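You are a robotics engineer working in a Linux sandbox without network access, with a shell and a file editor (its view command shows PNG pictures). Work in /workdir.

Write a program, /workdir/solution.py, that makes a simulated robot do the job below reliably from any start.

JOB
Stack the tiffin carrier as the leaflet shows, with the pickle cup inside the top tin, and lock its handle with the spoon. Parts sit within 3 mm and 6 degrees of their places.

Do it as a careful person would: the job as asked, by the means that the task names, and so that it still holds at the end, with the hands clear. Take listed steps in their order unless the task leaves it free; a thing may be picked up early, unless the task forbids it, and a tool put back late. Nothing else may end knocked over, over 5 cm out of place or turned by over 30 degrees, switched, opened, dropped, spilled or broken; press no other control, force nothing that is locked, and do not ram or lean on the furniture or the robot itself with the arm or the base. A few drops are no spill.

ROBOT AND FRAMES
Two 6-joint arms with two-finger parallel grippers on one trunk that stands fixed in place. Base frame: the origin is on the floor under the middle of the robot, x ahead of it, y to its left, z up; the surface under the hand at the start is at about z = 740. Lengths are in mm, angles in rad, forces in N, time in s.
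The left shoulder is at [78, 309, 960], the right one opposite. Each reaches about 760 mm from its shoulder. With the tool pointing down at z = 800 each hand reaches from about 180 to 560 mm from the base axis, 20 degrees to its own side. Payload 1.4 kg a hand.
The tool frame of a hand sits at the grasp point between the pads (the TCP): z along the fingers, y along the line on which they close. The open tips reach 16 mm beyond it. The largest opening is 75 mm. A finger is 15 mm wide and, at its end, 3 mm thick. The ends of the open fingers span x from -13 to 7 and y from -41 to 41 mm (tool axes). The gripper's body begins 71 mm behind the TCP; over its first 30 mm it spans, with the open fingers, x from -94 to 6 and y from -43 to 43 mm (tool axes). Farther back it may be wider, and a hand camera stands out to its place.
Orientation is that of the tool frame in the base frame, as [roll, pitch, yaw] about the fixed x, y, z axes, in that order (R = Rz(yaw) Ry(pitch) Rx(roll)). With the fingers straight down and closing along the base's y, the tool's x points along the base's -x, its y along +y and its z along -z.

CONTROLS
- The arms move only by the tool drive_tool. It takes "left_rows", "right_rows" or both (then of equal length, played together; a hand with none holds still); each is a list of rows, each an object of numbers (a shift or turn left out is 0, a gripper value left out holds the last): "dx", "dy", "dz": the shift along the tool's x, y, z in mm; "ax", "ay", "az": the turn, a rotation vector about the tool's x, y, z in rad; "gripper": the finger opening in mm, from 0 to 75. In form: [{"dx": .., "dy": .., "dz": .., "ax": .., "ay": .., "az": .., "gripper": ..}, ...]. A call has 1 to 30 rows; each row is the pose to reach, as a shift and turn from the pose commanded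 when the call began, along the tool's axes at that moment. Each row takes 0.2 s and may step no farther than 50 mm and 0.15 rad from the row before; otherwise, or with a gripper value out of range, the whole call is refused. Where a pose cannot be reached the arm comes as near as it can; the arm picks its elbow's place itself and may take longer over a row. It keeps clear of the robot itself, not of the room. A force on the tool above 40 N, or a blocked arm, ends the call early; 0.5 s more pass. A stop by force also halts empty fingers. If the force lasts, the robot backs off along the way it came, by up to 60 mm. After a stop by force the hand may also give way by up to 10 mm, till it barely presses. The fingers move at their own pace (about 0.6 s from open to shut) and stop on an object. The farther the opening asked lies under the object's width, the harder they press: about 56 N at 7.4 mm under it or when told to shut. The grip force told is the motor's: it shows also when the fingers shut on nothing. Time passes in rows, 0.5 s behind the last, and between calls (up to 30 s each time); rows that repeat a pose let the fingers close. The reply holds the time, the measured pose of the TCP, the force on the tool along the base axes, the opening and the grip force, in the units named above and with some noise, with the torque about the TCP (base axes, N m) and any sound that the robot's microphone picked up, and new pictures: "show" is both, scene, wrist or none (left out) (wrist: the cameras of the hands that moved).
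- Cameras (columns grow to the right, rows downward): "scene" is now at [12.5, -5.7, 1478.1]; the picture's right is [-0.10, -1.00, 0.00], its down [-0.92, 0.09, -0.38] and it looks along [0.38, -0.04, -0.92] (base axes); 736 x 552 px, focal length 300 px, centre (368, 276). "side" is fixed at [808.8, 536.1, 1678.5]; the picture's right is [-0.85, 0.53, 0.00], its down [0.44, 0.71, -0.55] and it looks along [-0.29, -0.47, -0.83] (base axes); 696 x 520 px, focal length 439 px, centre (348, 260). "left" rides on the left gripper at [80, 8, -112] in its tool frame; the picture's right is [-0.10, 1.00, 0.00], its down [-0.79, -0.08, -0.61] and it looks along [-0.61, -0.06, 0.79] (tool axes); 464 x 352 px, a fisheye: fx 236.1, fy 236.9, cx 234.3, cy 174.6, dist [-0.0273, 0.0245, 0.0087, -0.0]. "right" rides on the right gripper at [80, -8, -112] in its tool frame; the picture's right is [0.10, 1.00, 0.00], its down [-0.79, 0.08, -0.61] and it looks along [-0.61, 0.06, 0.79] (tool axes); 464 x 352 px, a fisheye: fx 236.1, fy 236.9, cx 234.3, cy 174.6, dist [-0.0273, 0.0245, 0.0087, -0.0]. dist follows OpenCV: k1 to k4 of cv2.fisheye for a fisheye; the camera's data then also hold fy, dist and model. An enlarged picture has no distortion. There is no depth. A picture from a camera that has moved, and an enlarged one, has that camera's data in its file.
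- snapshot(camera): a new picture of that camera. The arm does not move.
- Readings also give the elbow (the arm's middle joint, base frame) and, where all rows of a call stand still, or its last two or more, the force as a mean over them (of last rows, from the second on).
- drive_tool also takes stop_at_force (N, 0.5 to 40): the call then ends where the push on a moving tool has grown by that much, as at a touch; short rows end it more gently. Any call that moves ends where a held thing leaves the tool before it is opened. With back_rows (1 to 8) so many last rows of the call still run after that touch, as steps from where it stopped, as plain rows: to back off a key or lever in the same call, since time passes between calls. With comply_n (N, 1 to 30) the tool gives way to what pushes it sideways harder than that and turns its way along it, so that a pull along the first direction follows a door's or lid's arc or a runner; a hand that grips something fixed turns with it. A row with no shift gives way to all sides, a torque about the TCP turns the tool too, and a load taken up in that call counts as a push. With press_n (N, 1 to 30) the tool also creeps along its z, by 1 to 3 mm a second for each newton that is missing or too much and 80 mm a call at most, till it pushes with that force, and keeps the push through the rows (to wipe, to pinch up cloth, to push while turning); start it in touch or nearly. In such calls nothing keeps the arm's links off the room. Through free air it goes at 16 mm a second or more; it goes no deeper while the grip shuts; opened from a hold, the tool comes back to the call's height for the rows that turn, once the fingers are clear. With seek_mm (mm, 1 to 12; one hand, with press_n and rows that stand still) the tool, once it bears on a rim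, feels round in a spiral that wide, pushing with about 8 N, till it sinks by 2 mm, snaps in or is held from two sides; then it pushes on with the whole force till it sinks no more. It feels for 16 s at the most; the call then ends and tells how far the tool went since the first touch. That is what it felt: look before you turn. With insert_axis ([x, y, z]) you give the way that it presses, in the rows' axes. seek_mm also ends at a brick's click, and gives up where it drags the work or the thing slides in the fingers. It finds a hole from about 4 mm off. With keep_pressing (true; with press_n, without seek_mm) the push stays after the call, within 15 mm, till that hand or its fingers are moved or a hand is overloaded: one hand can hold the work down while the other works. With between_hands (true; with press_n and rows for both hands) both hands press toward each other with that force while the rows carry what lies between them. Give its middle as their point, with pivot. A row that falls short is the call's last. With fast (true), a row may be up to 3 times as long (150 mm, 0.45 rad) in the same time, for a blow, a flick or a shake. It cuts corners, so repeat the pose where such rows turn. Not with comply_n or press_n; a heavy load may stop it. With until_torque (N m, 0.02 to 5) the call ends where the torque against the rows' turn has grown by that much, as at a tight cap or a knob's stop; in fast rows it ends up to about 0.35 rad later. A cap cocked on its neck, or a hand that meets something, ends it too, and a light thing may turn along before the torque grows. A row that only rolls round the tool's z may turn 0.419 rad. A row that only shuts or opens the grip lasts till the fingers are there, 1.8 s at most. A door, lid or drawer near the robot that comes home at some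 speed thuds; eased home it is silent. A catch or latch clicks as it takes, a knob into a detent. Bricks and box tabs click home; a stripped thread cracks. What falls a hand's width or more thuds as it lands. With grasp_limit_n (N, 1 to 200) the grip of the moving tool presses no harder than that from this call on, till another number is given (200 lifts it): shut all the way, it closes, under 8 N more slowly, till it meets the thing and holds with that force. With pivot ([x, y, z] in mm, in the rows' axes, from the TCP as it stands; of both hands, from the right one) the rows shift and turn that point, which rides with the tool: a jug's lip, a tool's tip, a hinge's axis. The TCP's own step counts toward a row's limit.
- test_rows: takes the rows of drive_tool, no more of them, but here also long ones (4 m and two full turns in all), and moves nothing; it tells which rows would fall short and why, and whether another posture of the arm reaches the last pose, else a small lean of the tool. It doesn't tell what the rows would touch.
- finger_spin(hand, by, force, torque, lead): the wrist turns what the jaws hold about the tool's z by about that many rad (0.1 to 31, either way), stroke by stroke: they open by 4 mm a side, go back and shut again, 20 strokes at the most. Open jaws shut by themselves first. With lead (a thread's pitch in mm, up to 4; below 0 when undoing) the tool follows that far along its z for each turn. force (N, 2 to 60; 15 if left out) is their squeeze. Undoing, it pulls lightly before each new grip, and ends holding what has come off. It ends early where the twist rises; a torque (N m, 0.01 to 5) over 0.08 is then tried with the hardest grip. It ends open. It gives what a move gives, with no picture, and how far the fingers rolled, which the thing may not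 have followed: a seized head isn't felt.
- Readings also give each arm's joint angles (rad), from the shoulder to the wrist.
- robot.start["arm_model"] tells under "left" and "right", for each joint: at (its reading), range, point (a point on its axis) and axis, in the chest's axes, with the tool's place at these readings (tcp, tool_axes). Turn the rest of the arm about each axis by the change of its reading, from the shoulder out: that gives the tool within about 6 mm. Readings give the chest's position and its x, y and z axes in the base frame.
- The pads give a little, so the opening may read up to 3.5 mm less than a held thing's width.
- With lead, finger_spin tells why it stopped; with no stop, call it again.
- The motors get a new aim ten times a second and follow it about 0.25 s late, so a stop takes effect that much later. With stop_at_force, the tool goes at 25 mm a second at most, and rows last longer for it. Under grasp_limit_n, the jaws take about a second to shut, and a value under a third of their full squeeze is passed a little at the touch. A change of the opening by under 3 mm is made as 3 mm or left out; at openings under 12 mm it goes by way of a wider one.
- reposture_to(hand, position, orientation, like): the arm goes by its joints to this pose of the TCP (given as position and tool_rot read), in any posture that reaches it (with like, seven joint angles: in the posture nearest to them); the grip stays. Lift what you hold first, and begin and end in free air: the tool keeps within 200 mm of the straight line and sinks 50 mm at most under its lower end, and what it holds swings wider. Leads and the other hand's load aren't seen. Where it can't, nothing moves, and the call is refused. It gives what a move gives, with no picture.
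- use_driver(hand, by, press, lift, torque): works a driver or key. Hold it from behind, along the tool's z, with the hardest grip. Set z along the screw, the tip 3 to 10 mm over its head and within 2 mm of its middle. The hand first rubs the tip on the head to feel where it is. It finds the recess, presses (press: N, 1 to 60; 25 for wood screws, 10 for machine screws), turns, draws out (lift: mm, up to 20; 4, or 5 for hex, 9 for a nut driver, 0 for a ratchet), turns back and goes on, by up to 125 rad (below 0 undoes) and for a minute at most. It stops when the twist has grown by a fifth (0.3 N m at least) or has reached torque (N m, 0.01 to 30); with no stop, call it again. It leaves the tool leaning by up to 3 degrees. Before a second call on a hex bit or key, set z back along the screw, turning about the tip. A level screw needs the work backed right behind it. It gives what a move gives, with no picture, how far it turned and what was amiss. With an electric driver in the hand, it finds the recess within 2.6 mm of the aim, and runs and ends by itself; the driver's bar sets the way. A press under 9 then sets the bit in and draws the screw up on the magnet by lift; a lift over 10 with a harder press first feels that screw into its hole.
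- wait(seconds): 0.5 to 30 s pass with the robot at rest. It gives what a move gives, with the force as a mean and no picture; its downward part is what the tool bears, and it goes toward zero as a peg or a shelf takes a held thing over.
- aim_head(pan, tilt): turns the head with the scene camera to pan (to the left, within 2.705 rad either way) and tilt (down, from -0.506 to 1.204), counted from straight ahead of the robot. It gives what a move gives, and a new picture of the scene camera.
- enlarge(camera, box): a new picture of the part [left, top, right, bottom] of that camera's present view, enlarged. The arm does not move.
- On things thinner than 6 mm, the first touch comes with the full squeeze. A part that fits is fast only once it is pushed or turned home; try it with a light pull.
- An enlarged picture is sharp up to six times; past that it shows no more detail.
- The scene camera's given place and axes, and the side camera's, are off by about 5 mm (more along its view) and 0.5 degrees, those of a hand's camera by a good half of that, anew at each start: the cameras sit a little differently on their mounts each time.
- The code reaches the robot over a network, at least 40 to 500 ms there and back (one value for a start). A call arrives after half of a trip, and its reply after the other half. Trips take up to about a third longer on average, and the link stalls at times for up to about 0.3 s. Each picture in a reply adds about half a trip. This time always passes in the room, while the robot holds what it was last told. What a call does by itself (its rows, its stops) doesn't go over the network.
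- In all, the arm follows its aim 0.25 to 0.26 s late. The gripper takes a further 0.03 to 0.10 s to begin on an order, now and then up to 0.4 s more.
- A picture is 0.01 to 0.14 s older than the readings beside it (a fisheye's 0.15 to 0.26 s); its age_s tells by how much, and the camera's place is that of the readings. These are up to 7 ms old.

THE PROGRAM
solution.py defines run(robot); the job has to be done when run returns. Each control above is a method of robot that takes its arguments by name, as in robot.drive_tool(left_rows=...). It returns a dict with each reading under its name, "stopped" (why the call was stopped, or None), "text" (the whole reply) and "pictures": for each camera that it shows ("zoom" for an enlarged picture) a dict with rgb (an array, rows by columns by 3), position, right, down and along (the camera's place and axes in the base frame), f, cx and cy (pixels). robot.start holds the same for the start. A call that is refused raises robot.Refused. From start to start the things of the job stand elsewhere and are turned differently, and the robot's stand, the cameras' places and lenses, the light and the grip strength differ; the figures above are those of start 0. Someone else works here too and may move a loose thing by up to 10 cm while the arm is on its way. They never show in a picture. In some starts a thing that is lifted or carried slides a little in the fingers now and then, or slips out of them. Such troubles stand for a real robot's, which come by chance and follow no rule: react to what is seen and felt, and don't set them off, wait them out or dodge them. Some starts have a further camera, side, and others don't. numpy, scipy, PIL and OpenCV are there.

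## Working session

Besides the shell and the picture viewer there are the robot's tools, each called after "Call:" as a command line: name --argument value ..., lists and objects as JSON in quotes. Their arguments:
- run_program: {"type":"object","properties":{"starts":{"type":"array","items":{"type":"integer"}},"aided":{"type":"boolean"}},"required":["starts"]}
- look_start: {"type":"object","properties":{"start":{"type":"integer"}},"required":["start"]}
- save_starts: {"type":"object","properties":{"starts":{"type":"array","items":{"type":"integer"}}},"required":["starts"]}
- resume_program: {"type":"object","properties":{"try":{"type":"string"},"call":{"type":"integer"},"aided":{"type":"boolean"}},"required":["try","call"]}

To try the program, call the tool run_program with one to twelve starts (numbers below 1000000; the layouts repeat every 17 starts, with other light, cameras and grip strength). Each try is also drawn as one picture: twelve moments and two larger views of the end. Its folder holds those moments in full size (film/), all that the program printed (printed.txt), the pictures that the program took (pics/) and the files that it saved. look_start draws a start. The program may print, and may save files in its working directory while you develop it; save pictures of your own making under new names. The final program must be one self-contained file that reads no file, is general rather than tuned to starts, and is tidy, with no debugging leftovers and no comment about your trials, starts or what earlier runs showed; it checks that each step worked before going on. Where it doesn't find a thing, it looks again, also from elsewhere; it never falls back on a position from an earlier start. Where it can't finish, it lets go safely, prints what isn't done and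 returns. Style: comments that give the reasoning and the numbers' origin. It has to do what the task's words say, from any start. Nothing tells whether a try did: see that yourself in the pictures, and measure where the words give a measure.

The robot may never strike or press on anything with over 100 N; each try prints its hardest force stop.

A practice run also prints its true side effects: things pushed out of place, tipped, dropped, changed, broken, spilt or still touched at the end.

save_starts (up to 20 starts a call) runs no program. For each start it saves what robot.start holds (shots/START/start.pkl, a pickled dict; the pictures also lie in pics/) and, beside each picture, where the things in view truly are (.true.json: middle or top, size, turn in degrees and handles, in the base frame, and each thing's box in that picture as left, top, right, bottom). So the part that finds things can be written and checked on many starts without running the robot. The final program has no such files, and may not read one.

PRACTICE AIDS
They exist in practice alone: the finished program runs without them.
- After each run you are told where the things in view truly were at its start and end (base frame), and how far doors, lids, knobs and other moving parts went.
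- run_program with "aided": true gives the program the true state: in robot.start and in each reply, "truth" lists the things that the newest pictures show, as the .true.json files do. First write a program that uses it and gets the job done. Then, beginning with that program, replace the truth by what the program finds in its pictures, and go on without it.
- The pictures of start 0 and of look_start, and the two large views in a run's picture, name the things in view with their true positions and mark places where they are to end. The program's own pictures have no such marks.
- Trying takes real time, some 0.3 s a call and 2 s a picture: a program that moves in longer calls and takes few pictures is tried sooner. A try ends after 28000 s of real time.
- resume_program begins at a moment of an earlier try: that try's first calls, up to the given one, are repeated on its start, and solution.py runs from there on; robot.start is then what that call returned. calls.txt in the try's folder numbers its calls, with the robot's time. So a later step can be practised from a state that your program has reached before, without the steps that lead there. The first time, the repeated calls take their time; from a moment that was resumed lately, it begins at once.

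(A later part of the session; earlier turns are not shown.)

```bash
cd /workdir && cat src/60_job.py
```

```text
# --------------------------------------------------------------------- job

# Ways to a goal are lists of stops: a shift from the goal, in its axes, and the mm allowed there.
ON_TO_TABLE = [(48 * Z, np.inf), (14 * Z, 2.5)]

# Held by its shank, the spoon goes in till the fingers near the handle, 58 mm short of home.
# Its tip comes over the handle's end 93 mm before that, and to the first post 82 mm before.
THREADED = pose((58, 0, 0.6))  # from its seat; the window is 1.3 mm higher than the shank
THREADING = [(140 * X + 6 * Z, np.inf), (101 * X + 2 * Z, 1.0), (86 * X, 0.7), (75 * X, 1.3),
             (58 * X, 1.8), (30 * X, 2.5), (0 * X, 2.5)]
# In the frame's axes, where the left hand looks on meanwhile: beyond the stack, so that it
# hides nothing from the head, and sees the shank against the table, 70 degrees further round.
WITNESS = pose((-66, 87, 280), tool_axes(-20 * DEG, 44 * DEG, 25 * DEG))


def way_down(kind, z):
    """The way to a seat at height z in the frame."""
    clear = POST_TOP - z  # how high the part must be held to pass over the posts
    if kind == "lid":
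        # It passes the posts by under 2 mm, so it comes in between them from the far side,
        # where its round edge finds the gap. Its plug is 18 mm deep, and tight for the last 8.
        return [(62 * Y + 48 * Z, np.inf), (26 * Y + 26 * Z, 2.0), (23 * Z, 1.0), (12 * Z, 2.5)]
    if kind == "tin":  # its foot passes the posts' tips, then its lugs, 29 mm up, take them
        stops = [(clear + 28, np.inf), (clear + 6, 0.9), (clear - 18, 1.5),
                 *[(h, 2.0) for h in np.arange(clear - 55, 25, -50)], (9, 1.5)]
    elif kind == "cup":
        stops = [(clear + 12, np.inf), (50, 2.0), (22, 1.2), (5, 0.8)]
    else:
        stops = [(clear + 28, np.inf), (clear + 5, 0.8), (clear - 8, 1.8), (6, 1.8)]
    return [(height * Z, slack) for height, slack in stops]


class Move:
    """One way to bring a part to a goal, and what it costs; its stops are in the base axes."""

    def __init__(self, cost=np.inf, part=None, hand=None, grasp=None, goal=None):
        self.cost, self.part, self.hand, self.grasp, self.goal = cost, part, hand, grasp, goal
        self.stops, self.stacking = ON_TO_TABLE, False


def cheapest(moves):
    return min(moves, key=lambda move: move.cost, default=Move())


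class Job:
    def __init__(self, robot):
        self.rig = Rig(robot)
        self.arms = self.rig.arms
        self.bench = Bench(self.rig)
        self.site = None
        self.presses = 0  # on the lid now in work
        self.tried = []  # the grasps used on this layer; a retry rather takes another

    # Planning

    def arrivals(self, kind, goal, solids, stops):
        """For each hand and family of grasps: (cost, grasp) for setting a part down at goal."""
        entry = np.array([goal[:3, :3] @ shift for shift, _ in stops])
        watched = shifted(goal, entry[1])
        # The share of its edges that the gripper may well hide from the head camera.
        bearable = {"lid": 0.55, "cup": 1.0}.get(kind, 0.4)

        def further_cost(grasp):
            bodies = [apply(watched @ grasp.tool, body) for body in gripper_bodies(grasp.width)]
            drawn = Drawn(kind, watched, self.bench.plan.view, bodies)
            hidden = (1 - len(drawn.pixels) / drawn.total) / bearable
            return grasp.cost + hidden**4 if hidden < 1.25 else np.inf

        return {(hand, family): found for hand in self.arms for family, found
                in best_by_family(hand, kind, goal, solids, entry, further_cost).items()}

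    def direct_move(self, part, goal, arrivals, solids):
        """The best move to goal in a single grasp."""
        moves = []
        for hand in self.arms:
            for family, (cost, grasp) in best_by_family(hand, part.kind, part.place, solids).items():
                if (hand, family) in arrivals:
                    more, twin = arrivals[hand, family]
                    more += 1.5 * self.tried.count((part.kind, hand, family))
                    moves.append(Move(cost + more, part, hand, grasp,
                                      goal @ twin.tool @ inv(grasp.tool)))
        return cheapest(moves)

    def move_aside(self, part, site, onward):
        """The best move to a free spot; onward(place) is the cost of going on from there."""
        bench = self.bench
        solids = bench.solids(part)
        hands = [hand for hand in self.arms if best_by_family(hand, part.kind, part.place, solids)]

        def awkwardness(spot):  # an arm is most at ease about 330 mm ahead of its foot
            return min((norm(spot - ARM_FOOT[hand] * [1, 0.8, 0] - [330, 0, TABLE])
                        for hand in hands), default=0)

        spots, best = [], Move()
        for spot in sorted(bench.free_spots(part, site), key=awkwardness):
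            if len(spots) >= 8 or best.cost < 4 + 2 * len(spots):
                break
            if all(norm(spot - other) > 60 for other in spots):
                spots.append(spot)
                for yaw in [0] if part.kind in ROUND else np.arange(-180, 0, 30) * DEG:
                    goal = level(spot, yaw) @ (OFF_REST if part.kind == "spoon" else np.eye(4))
                    arrivals = self.arrivals(part.kind, goal, solids, ON_TO_TABLE)
                    move = self.direct_move(part, goal, arrivals, solids)
                    if move.cost < best.cost:
                        move.cost += onward(goal)
                        best = cheapest([best, move])
        return best

    def move_toward(self, part, goal, stops):
        """The move to goal, or to a spot where the part can be taken anew if that is easier."""
        solids = self.bench.solids(part)
        arrivals = self.arrivals(part.kind, goal, solids, stops)
        direct = self.direct_move(part, goal, arrivals, solids)
        direct.stops = [(goal[:3, :3] @ shift, slack) for shift, slack in stops]
        direct.stacking = stops is not ON_TO_TABLE
        if direct.cost < 10:
            return direct
        detour = self.move_aside(part, goal, lambda place: 3 + self.direct_move(
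            Part(part.kind, place), goal, arrivals, solids).cost)
        return cheapest([direct, detour])

    def blockers(self, site):
        """Loose parts so near the site that the frame, or later the hand, would lack room."""
        room = {"tin": 150, "lid": 140, "cup": 125, "handle": 165, "spoon": 0}
        return [part for part in self.bench.loose if part.distance(site) < room[part.kind]]

    def choose_site(self):
        """Where to stack: in reach of both hands, with the posts square to the head's sight.

        The camera judges depth worst, and that way the posts' tapered tips forgive the most.
        """
        bench = self.bench
        fixed = bench.fixtures + [solid for spoon in bench.parts_of("spoon")
                                  for solid in part_solids("spoon", spoon.place)]

        def cost(site):
            x, y, _ = site[:3, 3]
            low, high = (min(solid.distance(site[:3, 3] + Z * z) for solid in fixed)
                         for z in (15, 200))
            reach = np.hypot(x - 60, abs(y) + 300)  # of the farther arm
            return ((max(reach - 410, 0) / 22) ** 2 + (max(350 - x, 0) / 20) ** 2
                    + (max(110 - low, 0) / 27) ** 4 + (max(200 - high, 0) / 15) ** 2
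                    + 2.5 * len(self.blockers(site)))

        return min((bench.facing_head(np.array([x, y, TABLE]))
                    for x in range(320, 500, 10) for y in range(-140, 141, 10)), key=cost)

    # Looking

    def edge_on(self, arm, part):
        """Whether a strong lean has brought the hand's camera down to the plane of the rim."""
        sight = self.rig.camera(arm.hand)[:3, 3] - apply(part.place, Z[None] * HEIGHT["tin"])[0]
        return part.kind == "tin" and unit(sight) @ part.place[:3, 2] < np.sin(8 * DEG)

    def sight_part(self, arm, part, span):
        """Learns from the hand's camera where the tool truly is against a standing part."""
        if self.edge_on(arm, part):
            return
        hiding = arm.bodies(fingers_only=True)
        if arm.load:
            hiding.append(Part(arm.load.kind, arm.tool @ arm.load.in_hand).body)
        view = self.rig.enlarged(arm.hand, part.body, span / 2 + 4)
        fit = locate(part.kind, part.place, view, span, riders=self.bench.hiders(part), bodies=hiding)
        if not (fit.good and arm.seen_at(part.place @ inv(fit.place) @ arm.tool)):
            raise Setback(f"the {part.kind} isn't where it was")

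    def sight_load(self, arm):
        """Learns from the hand's camera how the load sits in the fingers."""
        load = arm.load
        if arm.opening < load.grasp.width / 2:
            raise Setback(f"the {load.kind} has slipped out")
        part = Part(load.kind, arm.tool @ load.in_hand)
        if not self.edge_on(arm, part):
            view = self.rig.enlarged(arm.hand, part.body, 10)
            fit = locate(part.kind, part.place, view, 14, turn=14 * DEG,
                         bodies=arm.bodies(fingers_only=True))
            if fit.good:
                load.in_hand = inv(arm.tool) @ fit.place

    def watch(self, arm, arrived, stacking):
        """Learns where the load truly is, and the frame if stacking.

        On arrival the tool may be some centimetres off; after that it strays but little.
        """
        load, bench = arm.load, self.bench
        span, spread = (32, spreads(20, 6, 4, 5)) if arrived else (10, spreads(10, 2.5, 1.5, 3))
        # The head camera judges the height and tilt of small parts poorly. Past the cup and the
        # handle, the hand's own camera sees the stack; the spoon has the other hand as a witness.
        by_hand = stacking and load.kind in ("cup", "handle")
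        witnessed = stacking and load.kind == "spoon"
        if arrived or by_hand:
            self.sight_load(arm)
        if by_hand:
            self.sight_part(arm, bench.stack[-1], span)
            if load.kind == "cup":
                return
            spread = spreads(10, 0.8, 0.4, 5)
        part = Part(load.kind, arm.tool @ load.in_hand)
        points = np.vstack([part.body, bench.frame.body]) if stacking else part.body
        view = self.rig.enlarged("scene", points, span)
        riders = [apply(inv(part.place), body) for body in arm.bodies()]
        # With a post behind the hand, a search for the frame's turn would go astray.
        fit = locate(part.kind, part.place, view, span, spread,
                     0 if part.kind == "frame" else 8 * DEG, riders + bench.hiders(part))
        if witnessed and fit.good:
            fit = self.witness(fit.place, view, riders, arrived)
        if not (fit.good and arm.seen_at(fit.place @ inv(load.in_hand))):
            if arrived:
                raise Setback(f"the {load.kind} isn't seen in the hand")
            self.watch(arm, True, stacking)  # it may have slid in the fingers
        elif stacking:
            hands = [body for each in self.arms.values() for body in each.bodies()]
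            fit = locate("frame", bench.frame.place, view, 8, spreads(4, 0.01, 0.001, 0.6), 0,
                         bench.hiders(bench.frame), hands + [Part(load.kind, fit.place).body])
            if fit.share > 0.6 and fit.seen > 0.15:
                bench.frame.place = fit.place
            elif arrived and fit.share < 0.4:
                raise Setback("the frame isn't where it was")

    def post_witness(self):
        """Brings the left hand's camera to the stack, and learns its pose from the handle."""
        arm, bench = self.arms["left"], self.bench
        arm.travel(bench.frame.place @ WITNESS, bench.solids(), 75)
        self.sight_part(arm, bench.stack[-1], 36)

    def witness(self, place, head_view, riders, unsure):
        """The spoon's pose by the head's view and the left hand's together."""
        spoon = Part("spoon", place)
        bodies = [apply(place, body) for body in riders + self.bench.hiders(spoon)]
        view = self.rig.enlarged("left", spoon.body, 25 if unsure else 12)
        fingers = self.arms["left"].bodies(fingers_only=True)
        return triangulate("spoon", place, [(head_view, bodies), (view, bodies + fingers)],
                           15 if unsure else 6, spreads(20, 10, 5, 5, roll=6 if unsure else 0.05))

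    # Handling

    def park(self, arm):
        """Takes the arm out of the head camera's sight, but not beyond the table's edge."""
        side = np.sign(ARM_FOOT[arm.hand][1])
        edge = abs(self.bench.table[3 if side > 0 else 2])
        swing = side * np.arcsin(np.clip((edge - 335) / 304, 0.2, 0.9))
        tool = pose(ARM_FOOT[arm.hand] + rot(Z * swing) @ (200, 0, 30), tool_axes(swing, 0))
        if apart(arm.tool, tool) > 25:
            arm.travel(tool, self.bench.solids())

    def close_on(self, move, squeeze=200):
        """Comes down on the part by the hand's camera, and grips it."""
        arm, part, grasp = self.arms[move.hand], move.part, move.grasp
        self.tried.append((part.kind, move.hand, grasp.family))
        first, over, around = part.place @ grasp.tool @ grasp.way_in
        arm.travel(first, self.bench.solids(), grasp.opening)
        self.bench.forget(part)  # whatever happens now, it will have to be looked for anew
        self.sight_part(arm, part, 36)
        for stop, slack in ((over, 2.0), (around, 1.2)):
            for _ in range(4):
                arm.glide(stop, slack=slack, loose=0 * Z)
                self.sight_part(arm, part, 10)
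                if apart(arm.tool, stop) < 1.3 * slack:
                    break
            if apart(arm.tool, stop) > 3 * slack:
                raise Setback(f"the fingers don't get round the {part.kind}")
        arm.grip(0, grasp_limit_n=squeeze)
        if not grasp.width / 2 < arm.opening < grasp.width + 4:
            arm.grip(grasp.opening)
            raise Setback(f"the fingers missed the {part.kind}")
        arm.load = Load(part.kind, grasp, part.place, arm.reading_for(around))
        return arm

    def guide(self, arm, goal, stops, stacking):
        """Brings the load through its stops, looking and correcting at each.

        Returns the goal, which goes with the frame if that is nudged on the way.
        """
        load, frame = arm.load, self.bench.frame
        stood = frame.place
        # What counts is the end that goes in first, across the way that it goes.
        spoon = load.kind == "spoon"
        lead, way = pose(-100 * X * spoon), goal[:3, 0] if spoon else Z
        for index, (shift, slack) in enumerate(stops):
            stop = inv(stood) @ shifted(goal, shift)
            for _ in range(4):
                arm.glide(frame.place @ stop @ inv(load.in_hand), 7, slack * (1 - 0.35 * spoon), way)
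                self.watch(arm, False, stacking)
                miss = apart(arm.tool @ load.in_hand @ lead, frame.place @ stop @ lead, way)
                # Once it is lined up, a wide miss means that it is caught, and mustn't be forced.
                caught = index > 0 and miss > 5.5 or frame.distance(stood) > 9
                if miss < 1.3 * slack or caught:
                    break
            if miss > 3 * slack or caught:
                raise Setback(f"the {load.kind} doesn't line up with its place")
        return frame.place @ inv(stood) @ goal

    def carry(self, move):
        """Takes the part to its goal and lets it go there."""
        kind, stacking = move.part.kind, move.stacking
        arm = self.close_on(move, 20 if kind == "cup" else 200)  # the thin cup would give
        load, (arrival, _) = arm.load, move.stops[0]
        arm.glide(shifted(arm.tool, Z * (48 if kind == "frame" else 30)))  # the frame is heavy
        self.sight_load(arm)
        arm.travel(shifted(move.goal, arrival) @ inv(load.in_hand), self.bench.solids(move.part))
        if kind == "spoon" and stacking:
            self.post_witness()
        self.watch(arm, True, stacking)
        outside = shifted(move.goal, arrival) @ inv(load.in_hand)
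        if kind == "spoon" and stacking:
            load.way_out = outside
            self.guide(arm, move.goal, move.stops[1:], stacking)
            self.let_go(arm)
            return
        goal = self.guide(arm, move.goal, move.stops[1:], stacking)
        arm.glide(shifted(goal, -2.5 * Z) @ inv(load.in_hand), stride=4)
        if stacking and kind == "lid":
            self.press_lid(arm)
        self.let_go(arm, outside)
        if not stacking:
            move.part.place = move.goal
            if kind != "frame":
                self.bench.loose.append(move.part)

    def press_lid(self, arm):
        """A lid takes up to 25 N; the joints' friction may add to that, so a retry is harder."""
        self.presses += 1
        arm.load.origin = None  # pulling it out now would lift the tin with it
        arm.press_down(27 if self.presses == 1 else 35)

    def let_go(self, arm, away=None):
        grasp, arm.load = arm.load.grasp, None
        arm.grip(grasp.opening)
        arm.glide(shifted(arm.tool @ grasp.way_in[1], 8 * Z), 15)
        if away is not None and away[2, 3] > arm.tool[2, 3]:
            arm.glide(away, 20)

    # The steps

    def prepare(self):
        for arm in self.arms.values():
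            sure = arm.measure_mount()
            self.park(arm)
            if not sure:
                arm.measure_mount()
        self.bench.first_survey()
        self.site = self.choose_site()

    def set_out_frame(self):
        """One move toward having the frame stand on the site; tells if it already does."""
        site, frame = self.site, self.bench.frame
        shift, turn = offset(site, frame.place)
        if norm(shift) < 20 and norm(turn) < 12 * DEG:
            return True
        moves = [self.move_aside(part, site, lambda place: 0) for part in self.blockers(site)]
        move = cheapest(moves or [self.move_toward(frame, site, ON_TO_TABLE)])
        if move.part is None:
            raise Setback("no way to move the frame into reach")
        self.carry(move)
        return False

    def search(self, kind):
        """The loose parts of a kind. The hands look for any that the head can't see."""
        self.bench.find_loose()
        for hand, y in (("right", -40), ("left", 190), ("right", -300), ("left", 450)):
            if not self.bench.parts_of(kind):
                arm = self.arms[hand]
                arm.travel(pose((255, y, 985), tool_axes(0, -10 * DEG)), self.bench.solids(), 75)
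                self.bench.find_under(hand, kind)
                self.park(arm)
        return self.bench.parts_of(kind)

    def add_layer(self, tried):
        """One move toward having the next layer seated; tells if it already is."""
        bench = self.bench
        kind, z = LAYERS[len(bench.layers)]
        top = bench.next_layer() if tried else None
        if top and bench.accept(top):
            self.presses, self.tried = 0, []
            return True
        parts = [top] if top else self.search(kind)
        if not top and not bench.layers and not self.set_out_frame():
            return False
        seat, stops = bench.seat(), way_down(kind, z)
        move = cheapest(self.move_toward(part, seat, stops) for part in parts)
        if move.part is None:
            raise Setback(f"no {kind} is in view and in reach")
        if top and kind == "lid" and top.place[2, 3] < seat[2, 3] + 11 and tilt_of(top.place) < 5 * DEG:
            arm = self.close_on(move)  # it is in the tin, but not home
            self.press_lid(arm)
            self.let_go(arm, shifted(arm.tool, seat[:3, :3] @ stops[0][0]))
        else:
            self.carry(move)
        return False

    def lock(self, tried):
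        """One move toward having the spoon through both posts; tells if it already is."""
        bench = self.bench
        spoon, seat = tried and bench.spoon_in_posts(), bench.spoon_seat()
        if spoon:
            (along, across, _), turn = offset(np.eye(4), inv(seat) @ spoon.place)
            # The windows leave it 1.3 mm of play to each side.
            if abs(along) < 1.3 and abs(across) < 2.2 and norm(turn[1:]) < 2.5 * DEG:
                return True
            self.slide_home(spoon, seat)
            return False
        move = cheapest(self.move_toward(spoon, seat @ THREADED, THREADING)
                        for spoon in self.search("spoon"))
        if move.part is None:
            raise Setback("the spoon isn't in view and in reach")
        self.carry(move)
        return False

    def slide_home(self, spoon, seat):
        """Steers the spoon along the handle into the second post, pinching its bowl lightly."""
        self.post_witness()
        fit = self.witness(spoon.place, self.rig.enlarged("scene", spoon.body, 12), [], True)
        spoon.place = fit.place
        move = cheapest(Move(cost, spoon, "right", grasp, seat) for cost, grasp in best_by_family(
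            "right", "bowl", spoon.place, self.bench.solids(), None, lambda g: g.cost).values())
        if move.part is None or not fit.good:
            raise Setback("the spoon's bowl isn't in view and in reach")
        arm = self.close_on(move, 8)
        arm.load.origin = None
        self.sight_load(arm)
        self.watch(arm, False, True)
        way = (inv(seat) @ spoon.place)[0, 3]
        # Its tip meets the second post 23 mm short of home.
        stops = [(left * seat[:3, 0], slack) for left, slack in ((55, 1.3), (28, 0.7), (16, 1.2))
                 if left < way + 8] + [(0 * X, 0.5)]
        roll = np.arctan2(spoon.place[2, 1], spoon.place[2, 2])
        self.guide(arm, seat @ pose(0.6 * Z, rot(X * np.clip(0, roll - 0.3, roll + 0.3))), stops, True)
        self.let_go(arm)

    def recover(self):
        """Sets down whatever is held where it came from, and frees the hands."""
        for arm in self.arms.values():
            load = arm.load
            if load and (load.origin is None or arm.opening < load.grasp.width / 2):
                arm.load = None
                arm.grip(load.grasp.opening)
            elif load and load.way_out is not None:
                arm.glide(load.way_out)
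            safe = TABLE + POST_TOP + (55 if arm.load else 25)
            if arm.tool[2, 3] < safe or not arm.aim_is_sure:
                near = self.bench.frame.distance(arm.tool) < 130
                arm.rise_to(max(safe * near, arm.tool[2, 3] + (15 if near else 45)))
            if arm.load:
                tool = load.origin @ inv(load.in_hand)
                frame = self.bench.frame if load.kind == "frame" else None
                arm.travel(shifted(tool, Z * 45), self.bench.solids(frame))
                arm.shift, arm.skew = offset(load.origin_reading, load.origin @ load.grasp.tool)
                arm.glide(shifted(tool, Z * (30 if frame else 12)), slack=1.0)
                arm.follow([arm.reading_for(shifted(tool, -Z * 2))], 5, stop_at_force=15)
                self.let_go(arm)
                arm.rise_to(arm.tool[2, 3] + 30)

    def achieve(self, step):
        """Repeats a step, with a new look before each move, till it finds itself done."""
        setbacks = 0
        for tries in range(14):
            try:
                if tries:
                    for arm in self.arms.values():
                        self.park(arm)
                    self.bench.find_frame()
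                if step(tries > 0):
                    return
            except Setback as setback:
                self.recover()
                setbacks += 1
                if setbacks == 6:
                    raise
                print("Trying again:", setback)
        raise Setback("too many tries")

    def finish(self):
        while len(self.bench.layers) < len(LAYERS):
            self.achieve(self.add_layer)
        self.achieve(self.lock)


def run(robot):
    try:
        job = Job(robot)
        job.prepare()
        job.finish()
    except Setback as setback:
        print("Not done:", setback)
```

```bash
cd /workdir && cat src/40_arm.py src/50_bench.py
```

```text
# ------------------------------------------------------------------- robot


class Setback(Exception):
    """A step didn't go as planned; the job looks again and tries anew."""


class Load:
    """A part in a hand: its kind, its grasp, its pose in tool axes, and how to get rid of it."""

    def __init__(self, kind, grasp, origin, reading):
        self.kind, self.grasp = kind, grasp
        self.in_hand = inv(grasp.tool)
        self.origin = origin  # where it was taken; None once it had better stay where it is
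        self.origin_reading = reading
        self.way_out = None  # a tool pose to back out to, where it can't simply be lifted


class Arm:
    """One arm: turns poses into rows, and lands where it should in spite of joint friction.

    A pose has three forms: the aim that is commanded, the reading of the motors, and where
    the tool truly is by the last picture.
    """

    # Friction makes each joint trail its aim by about this dead band, and move in small
    # jumps. Aims that swing through the band and die away centre the joints, to about 0.5 mm
    # at the tool. The elbow swings against the shoulder, so the tool itself barely stirs.
    DEAD_BAND = np.array([3.5, 9, 7, 4, 4, 4]) / 1000
    SWINGS = np.outer([2.6, -2.2, 1.85, -1.55, 1.3, -1.1, 0.9, -0.75, 0],
                      DEAD_BAND * [1, 1, -1, 1, 1, 1])
    STIFFNESS = np.array([80, 80, 80, 10, 10, 10]) * 1000.0  # N mm per rad, from force and give

    def __init__(self, rig, hand):
        self.rig, self.hand, self.load = rig, hand, None
        self.aim, self.aim_is_sure = self.reading, True
        self.sag = np.zeros(6)  # aim less reading, by joint, with the friction centred
        self.shift, self.skew = np.zeros(3), np.zeros(3)  # true pose less reading
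        self.mount = inv(self.reading) @ camera_place(rig.lenses[hand])

    @property
    def reading(self):
        reply = self.rig.reply
        return pose(reply[self.hand + "_position"],
                    Rotation.from_euler("xyz", reply[self.hand + "_tool_rot"]).as_matrix())

    @property
    def tool(self):
        return pose(self.reading[:3, 3] + self.shift, rot(self.skew) @ self.reading[:3, :3])

    @property
    def opening(self):
        return self.rig.reply[self.hand + "_opening"]

    @property
    def force(self):
        return np.array(self.rig.reply[self.hand + "_wrist_force"])

    def seen_at(self, tool):
        """Takes this as the true pose, if the readings can be that far off; tells if so."""
        shift, skew = offset(self.reading, tool)
        credible = norm(shift[:2]) < 45 and abs(shift[2]) < 22 and norm(skew) < 14 * DEG
        if credible:
            self.shift, self.skew = shift, skew
        return credible

    def reading_for(self, tool, share=1.0):
        return pose(tool[:3, 3] - share * self.shift, rot(-share * self.skew) @ tool[:3, :3])

    def bodies(self, fingers_only=False):
        return [apply(self.tool, body) for body in gripper_bodies(self.opening, fingers_only)]

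    def play(self, aims, opening=None, **options):
        """Runs through aims, a row each; returns why it ended early, or None."""
        for first in range(0, len(aims), 30):
            batch = np.array(aims[first:first + 30])
            rows = [dict(zip(("dx", "dy", "dz", "ax", "ay", "az"),
                             np.r_[step[:3, 3], rotvec(step[:3, :3])].tolist()))
                    for step in inv(self.aim) @ batch]
            if opening is not None:
                rows[0]["gripper"] = float(opening)
            reply = self.rig.robot.drive_tool(**{self.hand + "_rows": rows}, **options)
            self.rig.reply, self.aim = reply, batch[-1]
            if reply["stopped"] or "out of reach" in reply["text"]:
                self.aim, self.aim_is_sure = self.reading, False
                return reply["stopped"] or "out of reach"
        return None

    def aims_at(self, joints):
        return tools_at(self.hand, np.clip(joints + self.sag, JOINT_LOW, JOINT_HIGH))

    def follow(self, readings, stride, opening=None, **options):
        """Moves so that the readings follow a chain; returns why it ended early, or None."""
        joints = joints_for(self.hand, np.array([self.reading, *readings]))
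        # Each joint is led by its dead band, or the tool would swerve as they set off in turn.
        rates = np.diff(joints, axis=0) * len(readings)
        aims = self.aims_at(joints[1:] + 0.9 * self.DEAD_BAND * np.clip(rates / 0.004, -1, 1))
        rows = paced(np.array([self.aim, *aims]), stride)
        return self.play(rows + rows[-1:], opening, **options)  # the last row lets it arrive

    def insist(self, stopped):
        if stopped:
            raise Setback(f"the {self.hand} arm was stopped: {stopped}")

    def glide(self, tool, stride=10, slack=np.inf, loose=Z):
        """A straight move of the true tool, then settling till it reads within slack."""
        goal = self.reading_for(tool)
        if apart(self.reading, goal) > 3 or slack == np.inf:
            self.insist(self.follow([between(self.reading, goal, share)
                                     for share in np.linspace(0.08, 1, 12)], stride))
        joints = joints_for(self.hand, goal)
        for _ in range(3):
            if apart(self.reading, goal, loose) < slack:
                break
            self.insist(self.play(self.aims_at(joints + self.SWINGS)))
            # The limit keeps the aim from creeping on and on where the tool bears on something.
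            self.sag = np.clip(self.sag + 0.5 * (joints - joints_for(self.hand, self.reading)),
                               -0.022, 0.022)

    def press_down(self, force):
        """Bears down with this force, and lets up again.

        Each joint's aim is set ahead by as much as the force bends it, so nothing pushes sideways.
        """
        joints = joints_for(self.hand, self.reading)
        heights = tools_at(self.hand, joints + 1e-4 * np.eye(7, 6))[:, 2, 3]
        give = (heights[6] - heights[:6]) / 1e-4 / self.STIFFNESS
        start, asked = joints_for(self.hand, self.aim), 0.0

        def ramp(to):
            levels = np.linspace(asked, to, int(abs(to - asked) / 2.5) + 2)[1:]
            return tools_at(self.hand, start + np.outer([*levels, to, to, to], give))

        for _ in range(4):
            missing = force - self.force[2]
            if missing < 1.5 or asked > 1.3 * force:
                break
            self.insist(self.play(ramp(asked + 0.8 * missing)))
            asked += 0.8 * missing
        self.insist(self.play(ramp(0.0)))

    def rise_to(self, height):
        """Goes straight up. After a stop the aim is uncertain; in free air it is the reading."""
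        for _ in range(3):
            self.glide(shifted(self.tool, Z * max(height - self.tool[2, 3], 0)))
            if self.aim_is_sure:
                break
            self.aim = self.reading
            self.aim_is_sure = self.tool[2, 3] > height - 6

    def travel(self, tool, solids, opening=None):
        """A long move round the obstacles. The error seen at its start fades on the way."""
        balls = gripper_balls(max(self.opening, opening or 0))
        if self.load:
            balls = np.vstack([balls, moved_balls(self.load.in_hand, part_balls(self.load.kind))])
        chain = route(self.hand, self.tool, tool, balls, solids)
        if chain is None:
            raise Setback(f"no free way for the {self.hand} arm")
        along = effort(chain)
        shares = np.clip(1 - along / max(along[-1], 400), 0, 1)
        readings = [self.reading_for(*pair) for pair in zip(chain, shares)]
        self.shift, self.skew = self.shift * shares[-1], self.skew * shares[-1]
        self.sag *= 0.5  # much of it belongs to the posture that is left behind
        self.insist(self.follow(readings, 25 if self.load else 40, opening))

    def grip(self, opening, **options):
        self.play([self.aim] * 3, opening, **options)

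    def measure_mount(self):
        """Finds where the hand's camera sits, by the open fingertips; tells if it did."""
        view = self.rig.enlarged(self.hand, apply(self.tool, corners((0, 0, -10), (5, 55, 26))), 6)
        fit = locate("fingers", self.tool, view, 14, spreads(10, 10, 0.2, 0.2), turn=0)
        if fit.share > 0.6:
            self.mount = inv(fit.place) @ view.place
        return fit.share > 0.9


class Rig:
    """The robot: its arms, its last readings, and enlarged views from its cameras."""

    def __init__(self, robot):
        self.robot, self.reply = robot, robot.start
        self.lenses = {name: robot.snapshot(camera=name)["pictures"][name]
                       for name in ("scene", *ARM_FOOT)}
        self.arms = {hand: Arm(self, hand) for hand in ARM_FOOT}
        self.head = camera_place(self.lenses["scene"])

    def overview(self):
        return View(self.robot.snapshot(camera="scene")["pictures"]["scene"], self.head)

    def camera(self, name):
        return self.head if name == "scene" else self.arms[name].tool @ self.arms[name].mount

    def enlarged(self, name, points, margin):
        """A view that holds the points with margin mm round them."""
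        lens = self.lenses[name]
        local = apply(inv(self.camera(name)), points)
        local = (local[:, None] + margin * np.array([X, -X, Y, -Y])).reshape(-1, 3)
        if name == "scene":
            offsets = local[:, :2] / local[:, 2:]
        else:  # the fisheye's radius grows with the angle, to within a percent
            offsets = unit(local[:, :2]) * np.arctan2(norm(local[:, :2]), local[:, 2])[:, None]
        pixels = offsets * lens["f"] + [lens["cx"], lens["cy"]]
        size = np.array(lens["rgb"].shape[1::-1])
        # Undone, the fisheye's outermost columns would swamp the rest of the picture.
        border = np.array([0 if name == "scene" else 30, 0])
        low = np.clip(pixels.min(axis=0), border, size - border - 40)
        high = np.clip(pixels.max(axis=0), low + 40, size - border)
        reply = self.robot.enlarge(camera=name, box=np.r_[low, high].tolist())
        return View(reply["pictures"]["zoom"], self.camera(name))


# ------------------------------------------------------------------- bench
# The leaflet's steps, each with the height of the seated part's foot over the table.

LAYERS = [("tin", 5.0), ("lid", 35.3), ("tin", 51.4), ("lid", 81.7), ("tin", 97.8),
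          ("cup", 102.5), ("lid", 128.1), ("handle", 148.1)]
# The spoon lies on the handle's 5 mm plate; the leaflet shows its shank centred on the stack.
SPOON_SEAT = pose((20, 0, LAYERS[-1][1] + 5 + SHANK_RADIUS))
# Only part way in, it tips over the handle's end, 50.5 mm from there, till the window stops it.
HANGING = pose(50.5 * X, rot(16.7 * DEG * Y)) @ pose(-50.5 * X)
PLATE = corners((35, 0, 850), (128, 445, 0))  # hides the table's near edge from the head


class Part:
    def __init__(self, kind, place):
        self.kind, self.place = kind, place

    @property
    def body(self):
        return apply(self.place, part_body(self.kind))

    def distance(self, place):
        return norm(self.place[:2, 3] - place[:2, 3])


class Bench:
    """What is known of the table: where the parts are, and what the arms must keep off."""

    def __init__(self, rig):
        self.rig = rig
        self.frame, self.loose = None, []
        self.layers = []  # the seated parts, in the frame's axes
        self.plan = Plan(rig.overview())
        self.table = self.plan.table_bounds()
        if self.table is None:
            raise Setback("the table isn't in view")
        # Walls may stand just beyond the table's edges.
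        _, far, right, left = self.table
        self.fixtures = ROBOT + [block(far + 30, 2000, -2000, 2000, 0, 2000),
                                 block(-500, 2000, -2000, right - 40, 0, 2000),
                                 block(-500, 2000, left + 40, 2000, 0, 2000)]
        self.rest = []  # the spoon's rest, taken to be under the spoon where that is first seen

    @property
    def stack(self):
        return [Part(part.kind, self.frame.place @ part.place) for part in self.layers]

    def solids(self, without=None):
        """Obstacles: everything but one part."""
        parts = [part for part in [self.frame, *self.stack, *self.loose]
                 if part not in (None, without)]
        rest = [] if without and without.kind == "spoon" else self.rest
        return self.fixtures + rest + [solid for part in parts
                                       for solid in part_solids(part.kind, part.place)]

    def stack_body(self, layers):
        """In the frame's axes, what so many layers hide of it; its posts stand outside them."""
        tops = [z + HEIGHT[kind] for kind, z in LAYERS[:layers] if kind in ("tin", "lid")]
        return [drum(RADIUS["tin"] + 0.5, 8, max(tops))] if tops else []

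    def hiders(self, part):
        """In the part's axes, the bodies of the stack that may stand in front of it."""
        if part is self.frame:
            return self.stack_body(len(self.layers))
        if part.kind != "spoon" or part.place[2, 3] < TABLE + 100:
            return []
        bodies = [corners((x, 0, 165), (2, 7.5, 12)) for x in (-POST_X, POST_X)]
        bodies += [corners((0, 0, 190), (10, 33, 5)), corners((0, -28, 172), (10, 5, 19))]  # arch
        return [apply(inv(part.place) @ self.frame.place, body) for body in bodies]

    def examine(self, kind, guess, span=22, spread=STANDING, turn=None, riders=(), model=None,
                camera="scene"):
        """A close look at what may be a part."""
        view = self.rig.enlarged(camera, Part(kind, guess).body, span + 14)
        turn = turn or (90 * DEG if kind in ("tin", "frame") else 8 * DEG)
        if kind == "spoon" and guess[2, 3] < TABLE + 30:  # is there wood under it?
            beside = corners((-5, 0, -8), (25, 11, 0))
            _, g, b = np.median(sample(view.rgb, view.project(apply(guess, beside))), axis=0)
            if g < 1.25 * b:
                guess = standing(kind, guess, view.eye, lying=OFF_REST)
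        fit = locate(model or kind, guess, view, span, spread, turn, riders,
                     [PLATE] if camera == "scene" else [])
        if kind in ("tin", "lid"):  # their rims are alike, so the colour inside has to agree
            inside = view.project(apply(fit.place, ring(35, HEIGHT[kind], 0)[:, :3]))
            if (np.median(sample(view.layers, inside)[:, TEAL]) > 8) != (kind == "lid"):
                return Fit(guess)
        return fit

    def first_survey(self):
        """Finds the parts and tall things, and corrects the head camera's pose by them.

        The frame's posts show its tilt, and the parts' feet its height.
        """
        self.find_frame(UNLEVELLED)
        self.find_loose(UNLEVELLED)
        eye = self.rig.head[:3, 3]
        fix = pose(eye, turn_onto(self.frame.place[:3, 2], Z)) @ pose(-eye)
        feet = [(fix @ part.place)[2, 3] for part in [self.frame, *self.loose]
                if part.kind in ("frame", "tin", "lid")]
        fix = shifted(fix, Z * (TABLE - np.median(feet)))
        self.rig.head = self.plan.view.place = fix @ self.rig.head
        for part in [self.frame, *self.loose]:
            part.place = standing(part.kind, fix @ part.place, self.rig.head[:3, 3])
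        for near, _, right, left in self.plan.tall_things(self.table):
            self.fixtures.append(block(near, 2000, right, left, TABLE, TABLE + 280))

    def find_loose(self, spread=STANDING):
        """Looks over the table; a part that lies where it was known to isn't examined anew."""
        self.plan = Plan(self.rig.overview())
        known, self.loose = self.loose, []
        wanted = [kind for kind, _ in LAYERS[len(self.layers):]] + ["spoon"]
        guesses = {kind: self.plan.candidates(kind, wanted.count(kind) + 3)
                   for kind in ("lid", "tin", "handle", "cup", "spoon") if kind in wanted}
        self.loose = [part for part in known
                      if any(part.distance(guess) < 9 for guess in guesses.get(part.kind, ()))]
        for kind in guesses:
            for guess in guesses[kind]:
                if (len(self.parts_of(kind)) < wanted.count(kind)
                        and not self.behind_stack(guess)
                        and all(part.distance(guess) > 30 for part in self.loose)):
                    fit = self.examine(kind, guess, spread=spread)
                    if convincing(kind, fit):
                        self.loose.append(Part(kind, fit.place))
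        self.note_rest()

    def find_under(self, hand, kind):
        """Looks for a part on the table under a hand's camera."""
        x, y, _ = eye = self.rig.camera(hand)[:3, 3]
        plan = Plan(self.rig.enlarged(hand, corners((x + 70, y, TABLE), (110, 330, 0)), 0))
        for guess in plan.candidates(kind, 3):
            fit = self.examine(kind, guess, spread=FREE, camera=hand)
            if convincing(kind, fit) and self.frame.distance(fit.place) > 60:
                self.loose.append(Part(kind, standing(kind, fit.place, eye)))
                break
        self.note_rest()

    def behind_stack(self, place):
        view = self.plan.view
        bodies = self.stack_body(len(self.layers)) + [drum(RADIUS["frame"], 0, 8)]
        return view.covered(view.project(place[None, :3, 3]),
                            [apply(self.frame.place, body) for body in bodies])[0]

    def note_rest(self):
        for spoon in self.parts_of("spoon"):
            self.rest = self.rest or [Solid(spoon.place, (-5, 0, -9), (50, 20, 12))]

    def parts_of(self, kind):
        return [part for part in self.loose if part.kind == kind]

    def forget(self, part):
        self.loose = [other for other in self.loose if other is not part]

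    def find_frame(self, spread=UPRIGHT):
        """Finds the frame; of its two like poses, that whose y points away from the head."""
        riders = self.stack_body(len(self.layers) + 1) if self.frame else []
        best = self.frame and self.examine("frame", self.frame.place, 20, spread, 30 * DEG, riders)
        if not best or best.share < 0.62:
            # It is new to us or has been moved: whatever tops it shows where to look.
            self.plan = Plan(self.rig.overview())
            tops = [("frame", 0.0)] + [layer for layer in LAYERS[:len(self.layers) + 1]
                                       if layer[0] in ("tin", "lid")]
            for kind, lift in tops[-2:] if self.frame else tops[:1]:
                for guess in self.plan.candidates(kind, 5, lift):
                    if not best or best.share < 0.8:
                        fit = self.examine("frame", shifted(guess, -Z * lift), 22, spread,
                                           riders=riders)
                        best = fit if not best or fit.seen > best.seen else best
        if not best or not best.good:
            raise Setback("the frame isn't in view")
        place = matched("frame", best.place, self.facing_head(best.place[:3, 3]))
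        self.frame = self.frame or Part("frame", place)
        self.frame.place = place

    def facing_head(self, spot):
        x, y, _ = spot - self.rig.head[:3, 3]
        return level(spot, np.arctan2(y, x) - np.pi / 2)

    def seat(self):
        """Where the next layer belongs. A tin has some play, and its lid and cup go by it."""
        kind, z = LAYERS[len(self.layers)]
        tins = [part.place[:3, 3] * [1, 1, 0] for part in self.layers if part.kind == "tin"]
        play = tins[-1] * {"lid": 1, "cup": 0.5}.get(kind, 0) if tins else 0 * Z
        return self.frame.place @ pose(play + Z * z)

    def next_layer(self):
        """The next layer's part if it is on the stack, well seated or not; else None."""
        kind, seat = LAYERS[len(self.layers)][0], self.seat()
        span, spread = (32, spreads(50, 1, 1, 1)) if kind == "cup" else (15, FREE)
        for lift in (0,) if kind == "cup" else (0, 22):
            fit = self.examine(kind, shifted(seat, Z * lift), span, spread, 20 * DEG,
                               model="cup in tin" if kind == "cup" else None)
            if (fit.share > 0.6 and self.frame.distance(fit.place) < span
                    and fit.place[2, 3] > seat[2, 3] - 8):
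                return Part(kind, matched(kind, fit.place, seat))
        return None

    def accept(self, part):
        """Counts the next layer's part as stacked if it is well within 3 mm and 6 degrees."""
        seat = self.seat()
        shift, turn = offset(seat, part.place)
        # Distance is what the camera judges worst, so the place is taken at the seat's height.
        place = standing(part.kind, part.place, self.rig.head[:3, 3], seat[2, 3])
        seated = (norm(offset(seat, place)[0]) < (1.8 if part.kind == "cup" else 2.6)
                  and shift[2] < 2.5 and norm(turn[:2]) < (3 if part.kind == "handle" else 1.6) * DEG)
        if seated:
            self.layers.append(Part(part.kind, inv(self.frame.place) @ place))
        return seated

    def spoon_seat(self):
        return self.frame.place @ SPOON_SEAT

    def spoon_in_posts(self):
        """The spoon if it is in a post's window, home or not; else None."""
        seat, best = self.spoon_seat(), Fit(None)
        for guess in (seat @ pose(15 * X), seat @ HANGING @ pose(70 * X)):
            view = self.rig.enlarged("scene", Part("spoon", guess).body, 45)
            bodies = [apply(guess, body) for body in self.hiders(Part("spoon", guess))]
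            # Its shank has flats, and it comes to rest rolled 15 degrees to either side.
            for way, roll in itertools.product((-15, 15), (-15, 15)):
                fit = locate("spoon", guess @ pose(way * X, rot(roll * DEG * X)), view, 22,
                             spreads(50, 0.3, 0.3, 5, roll=8), 8 * DEG, bodies=bodies)
                best = fit if fit.seen > best.seen else best
            if best.share > 0.8:
                break
        return Part("spoon", best.place) if convincing("spoon", best) else None

    def free_spots(self, part, keep_off):
        """Places of bare table with room for the part, 190 mm or more from keep_off."""
        room = norm(part_body(part.kind)[:, :2]).max() + 22
        free = self.plan.free_radius()
        return [np.array([x, y, TABLE])
                for i, x in list(enumerate(Plan.XS))[::8] for j, y in list(enumerate(Plan.YS))[::8]
                if 250 < x < 620 and abs(y) < 640 and norm(keep_off[:2, 3] - (x, y)) > 190
                and (free[i, j] > room or part.distance(pose((x, y, 0))) < 17)]


def convincing(kind, fit):
    return fit.share > (0.55 if kind == "spoon" else 0.68) and fit.seen > 0.45


def standing(kind, place, eye, floor=TABLE, lying=None):
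    """The pose slid along the line of sight till the part stands level on a floor."""
    if lying is None:
        lying = np.eye(4) if kind != "spoon" else ON_REST if place[2, 3] > TABLE + 10 else OFF_REST
    rim = Z * HEIGHT[kind] * (kind in RADIUS)
    middle = apply(place, rim[None])[0]
    middle += (middle - eye) * (floor + lying[2, 3] - place[2, 3]) / (middle - eye)[2]
    return level((*middle[:2], floor), yaw_of(place)) @ lying


def matched(kind, place, other):
    """Of the poses that look alike by the part's symmetry, the one turned most like other."""
    turn = wrap(yaw_of(other) - yaw_of(place))
    return spun(place, turn if kind in ROUND else np.round(turn / np.pi) * np.pi)
```

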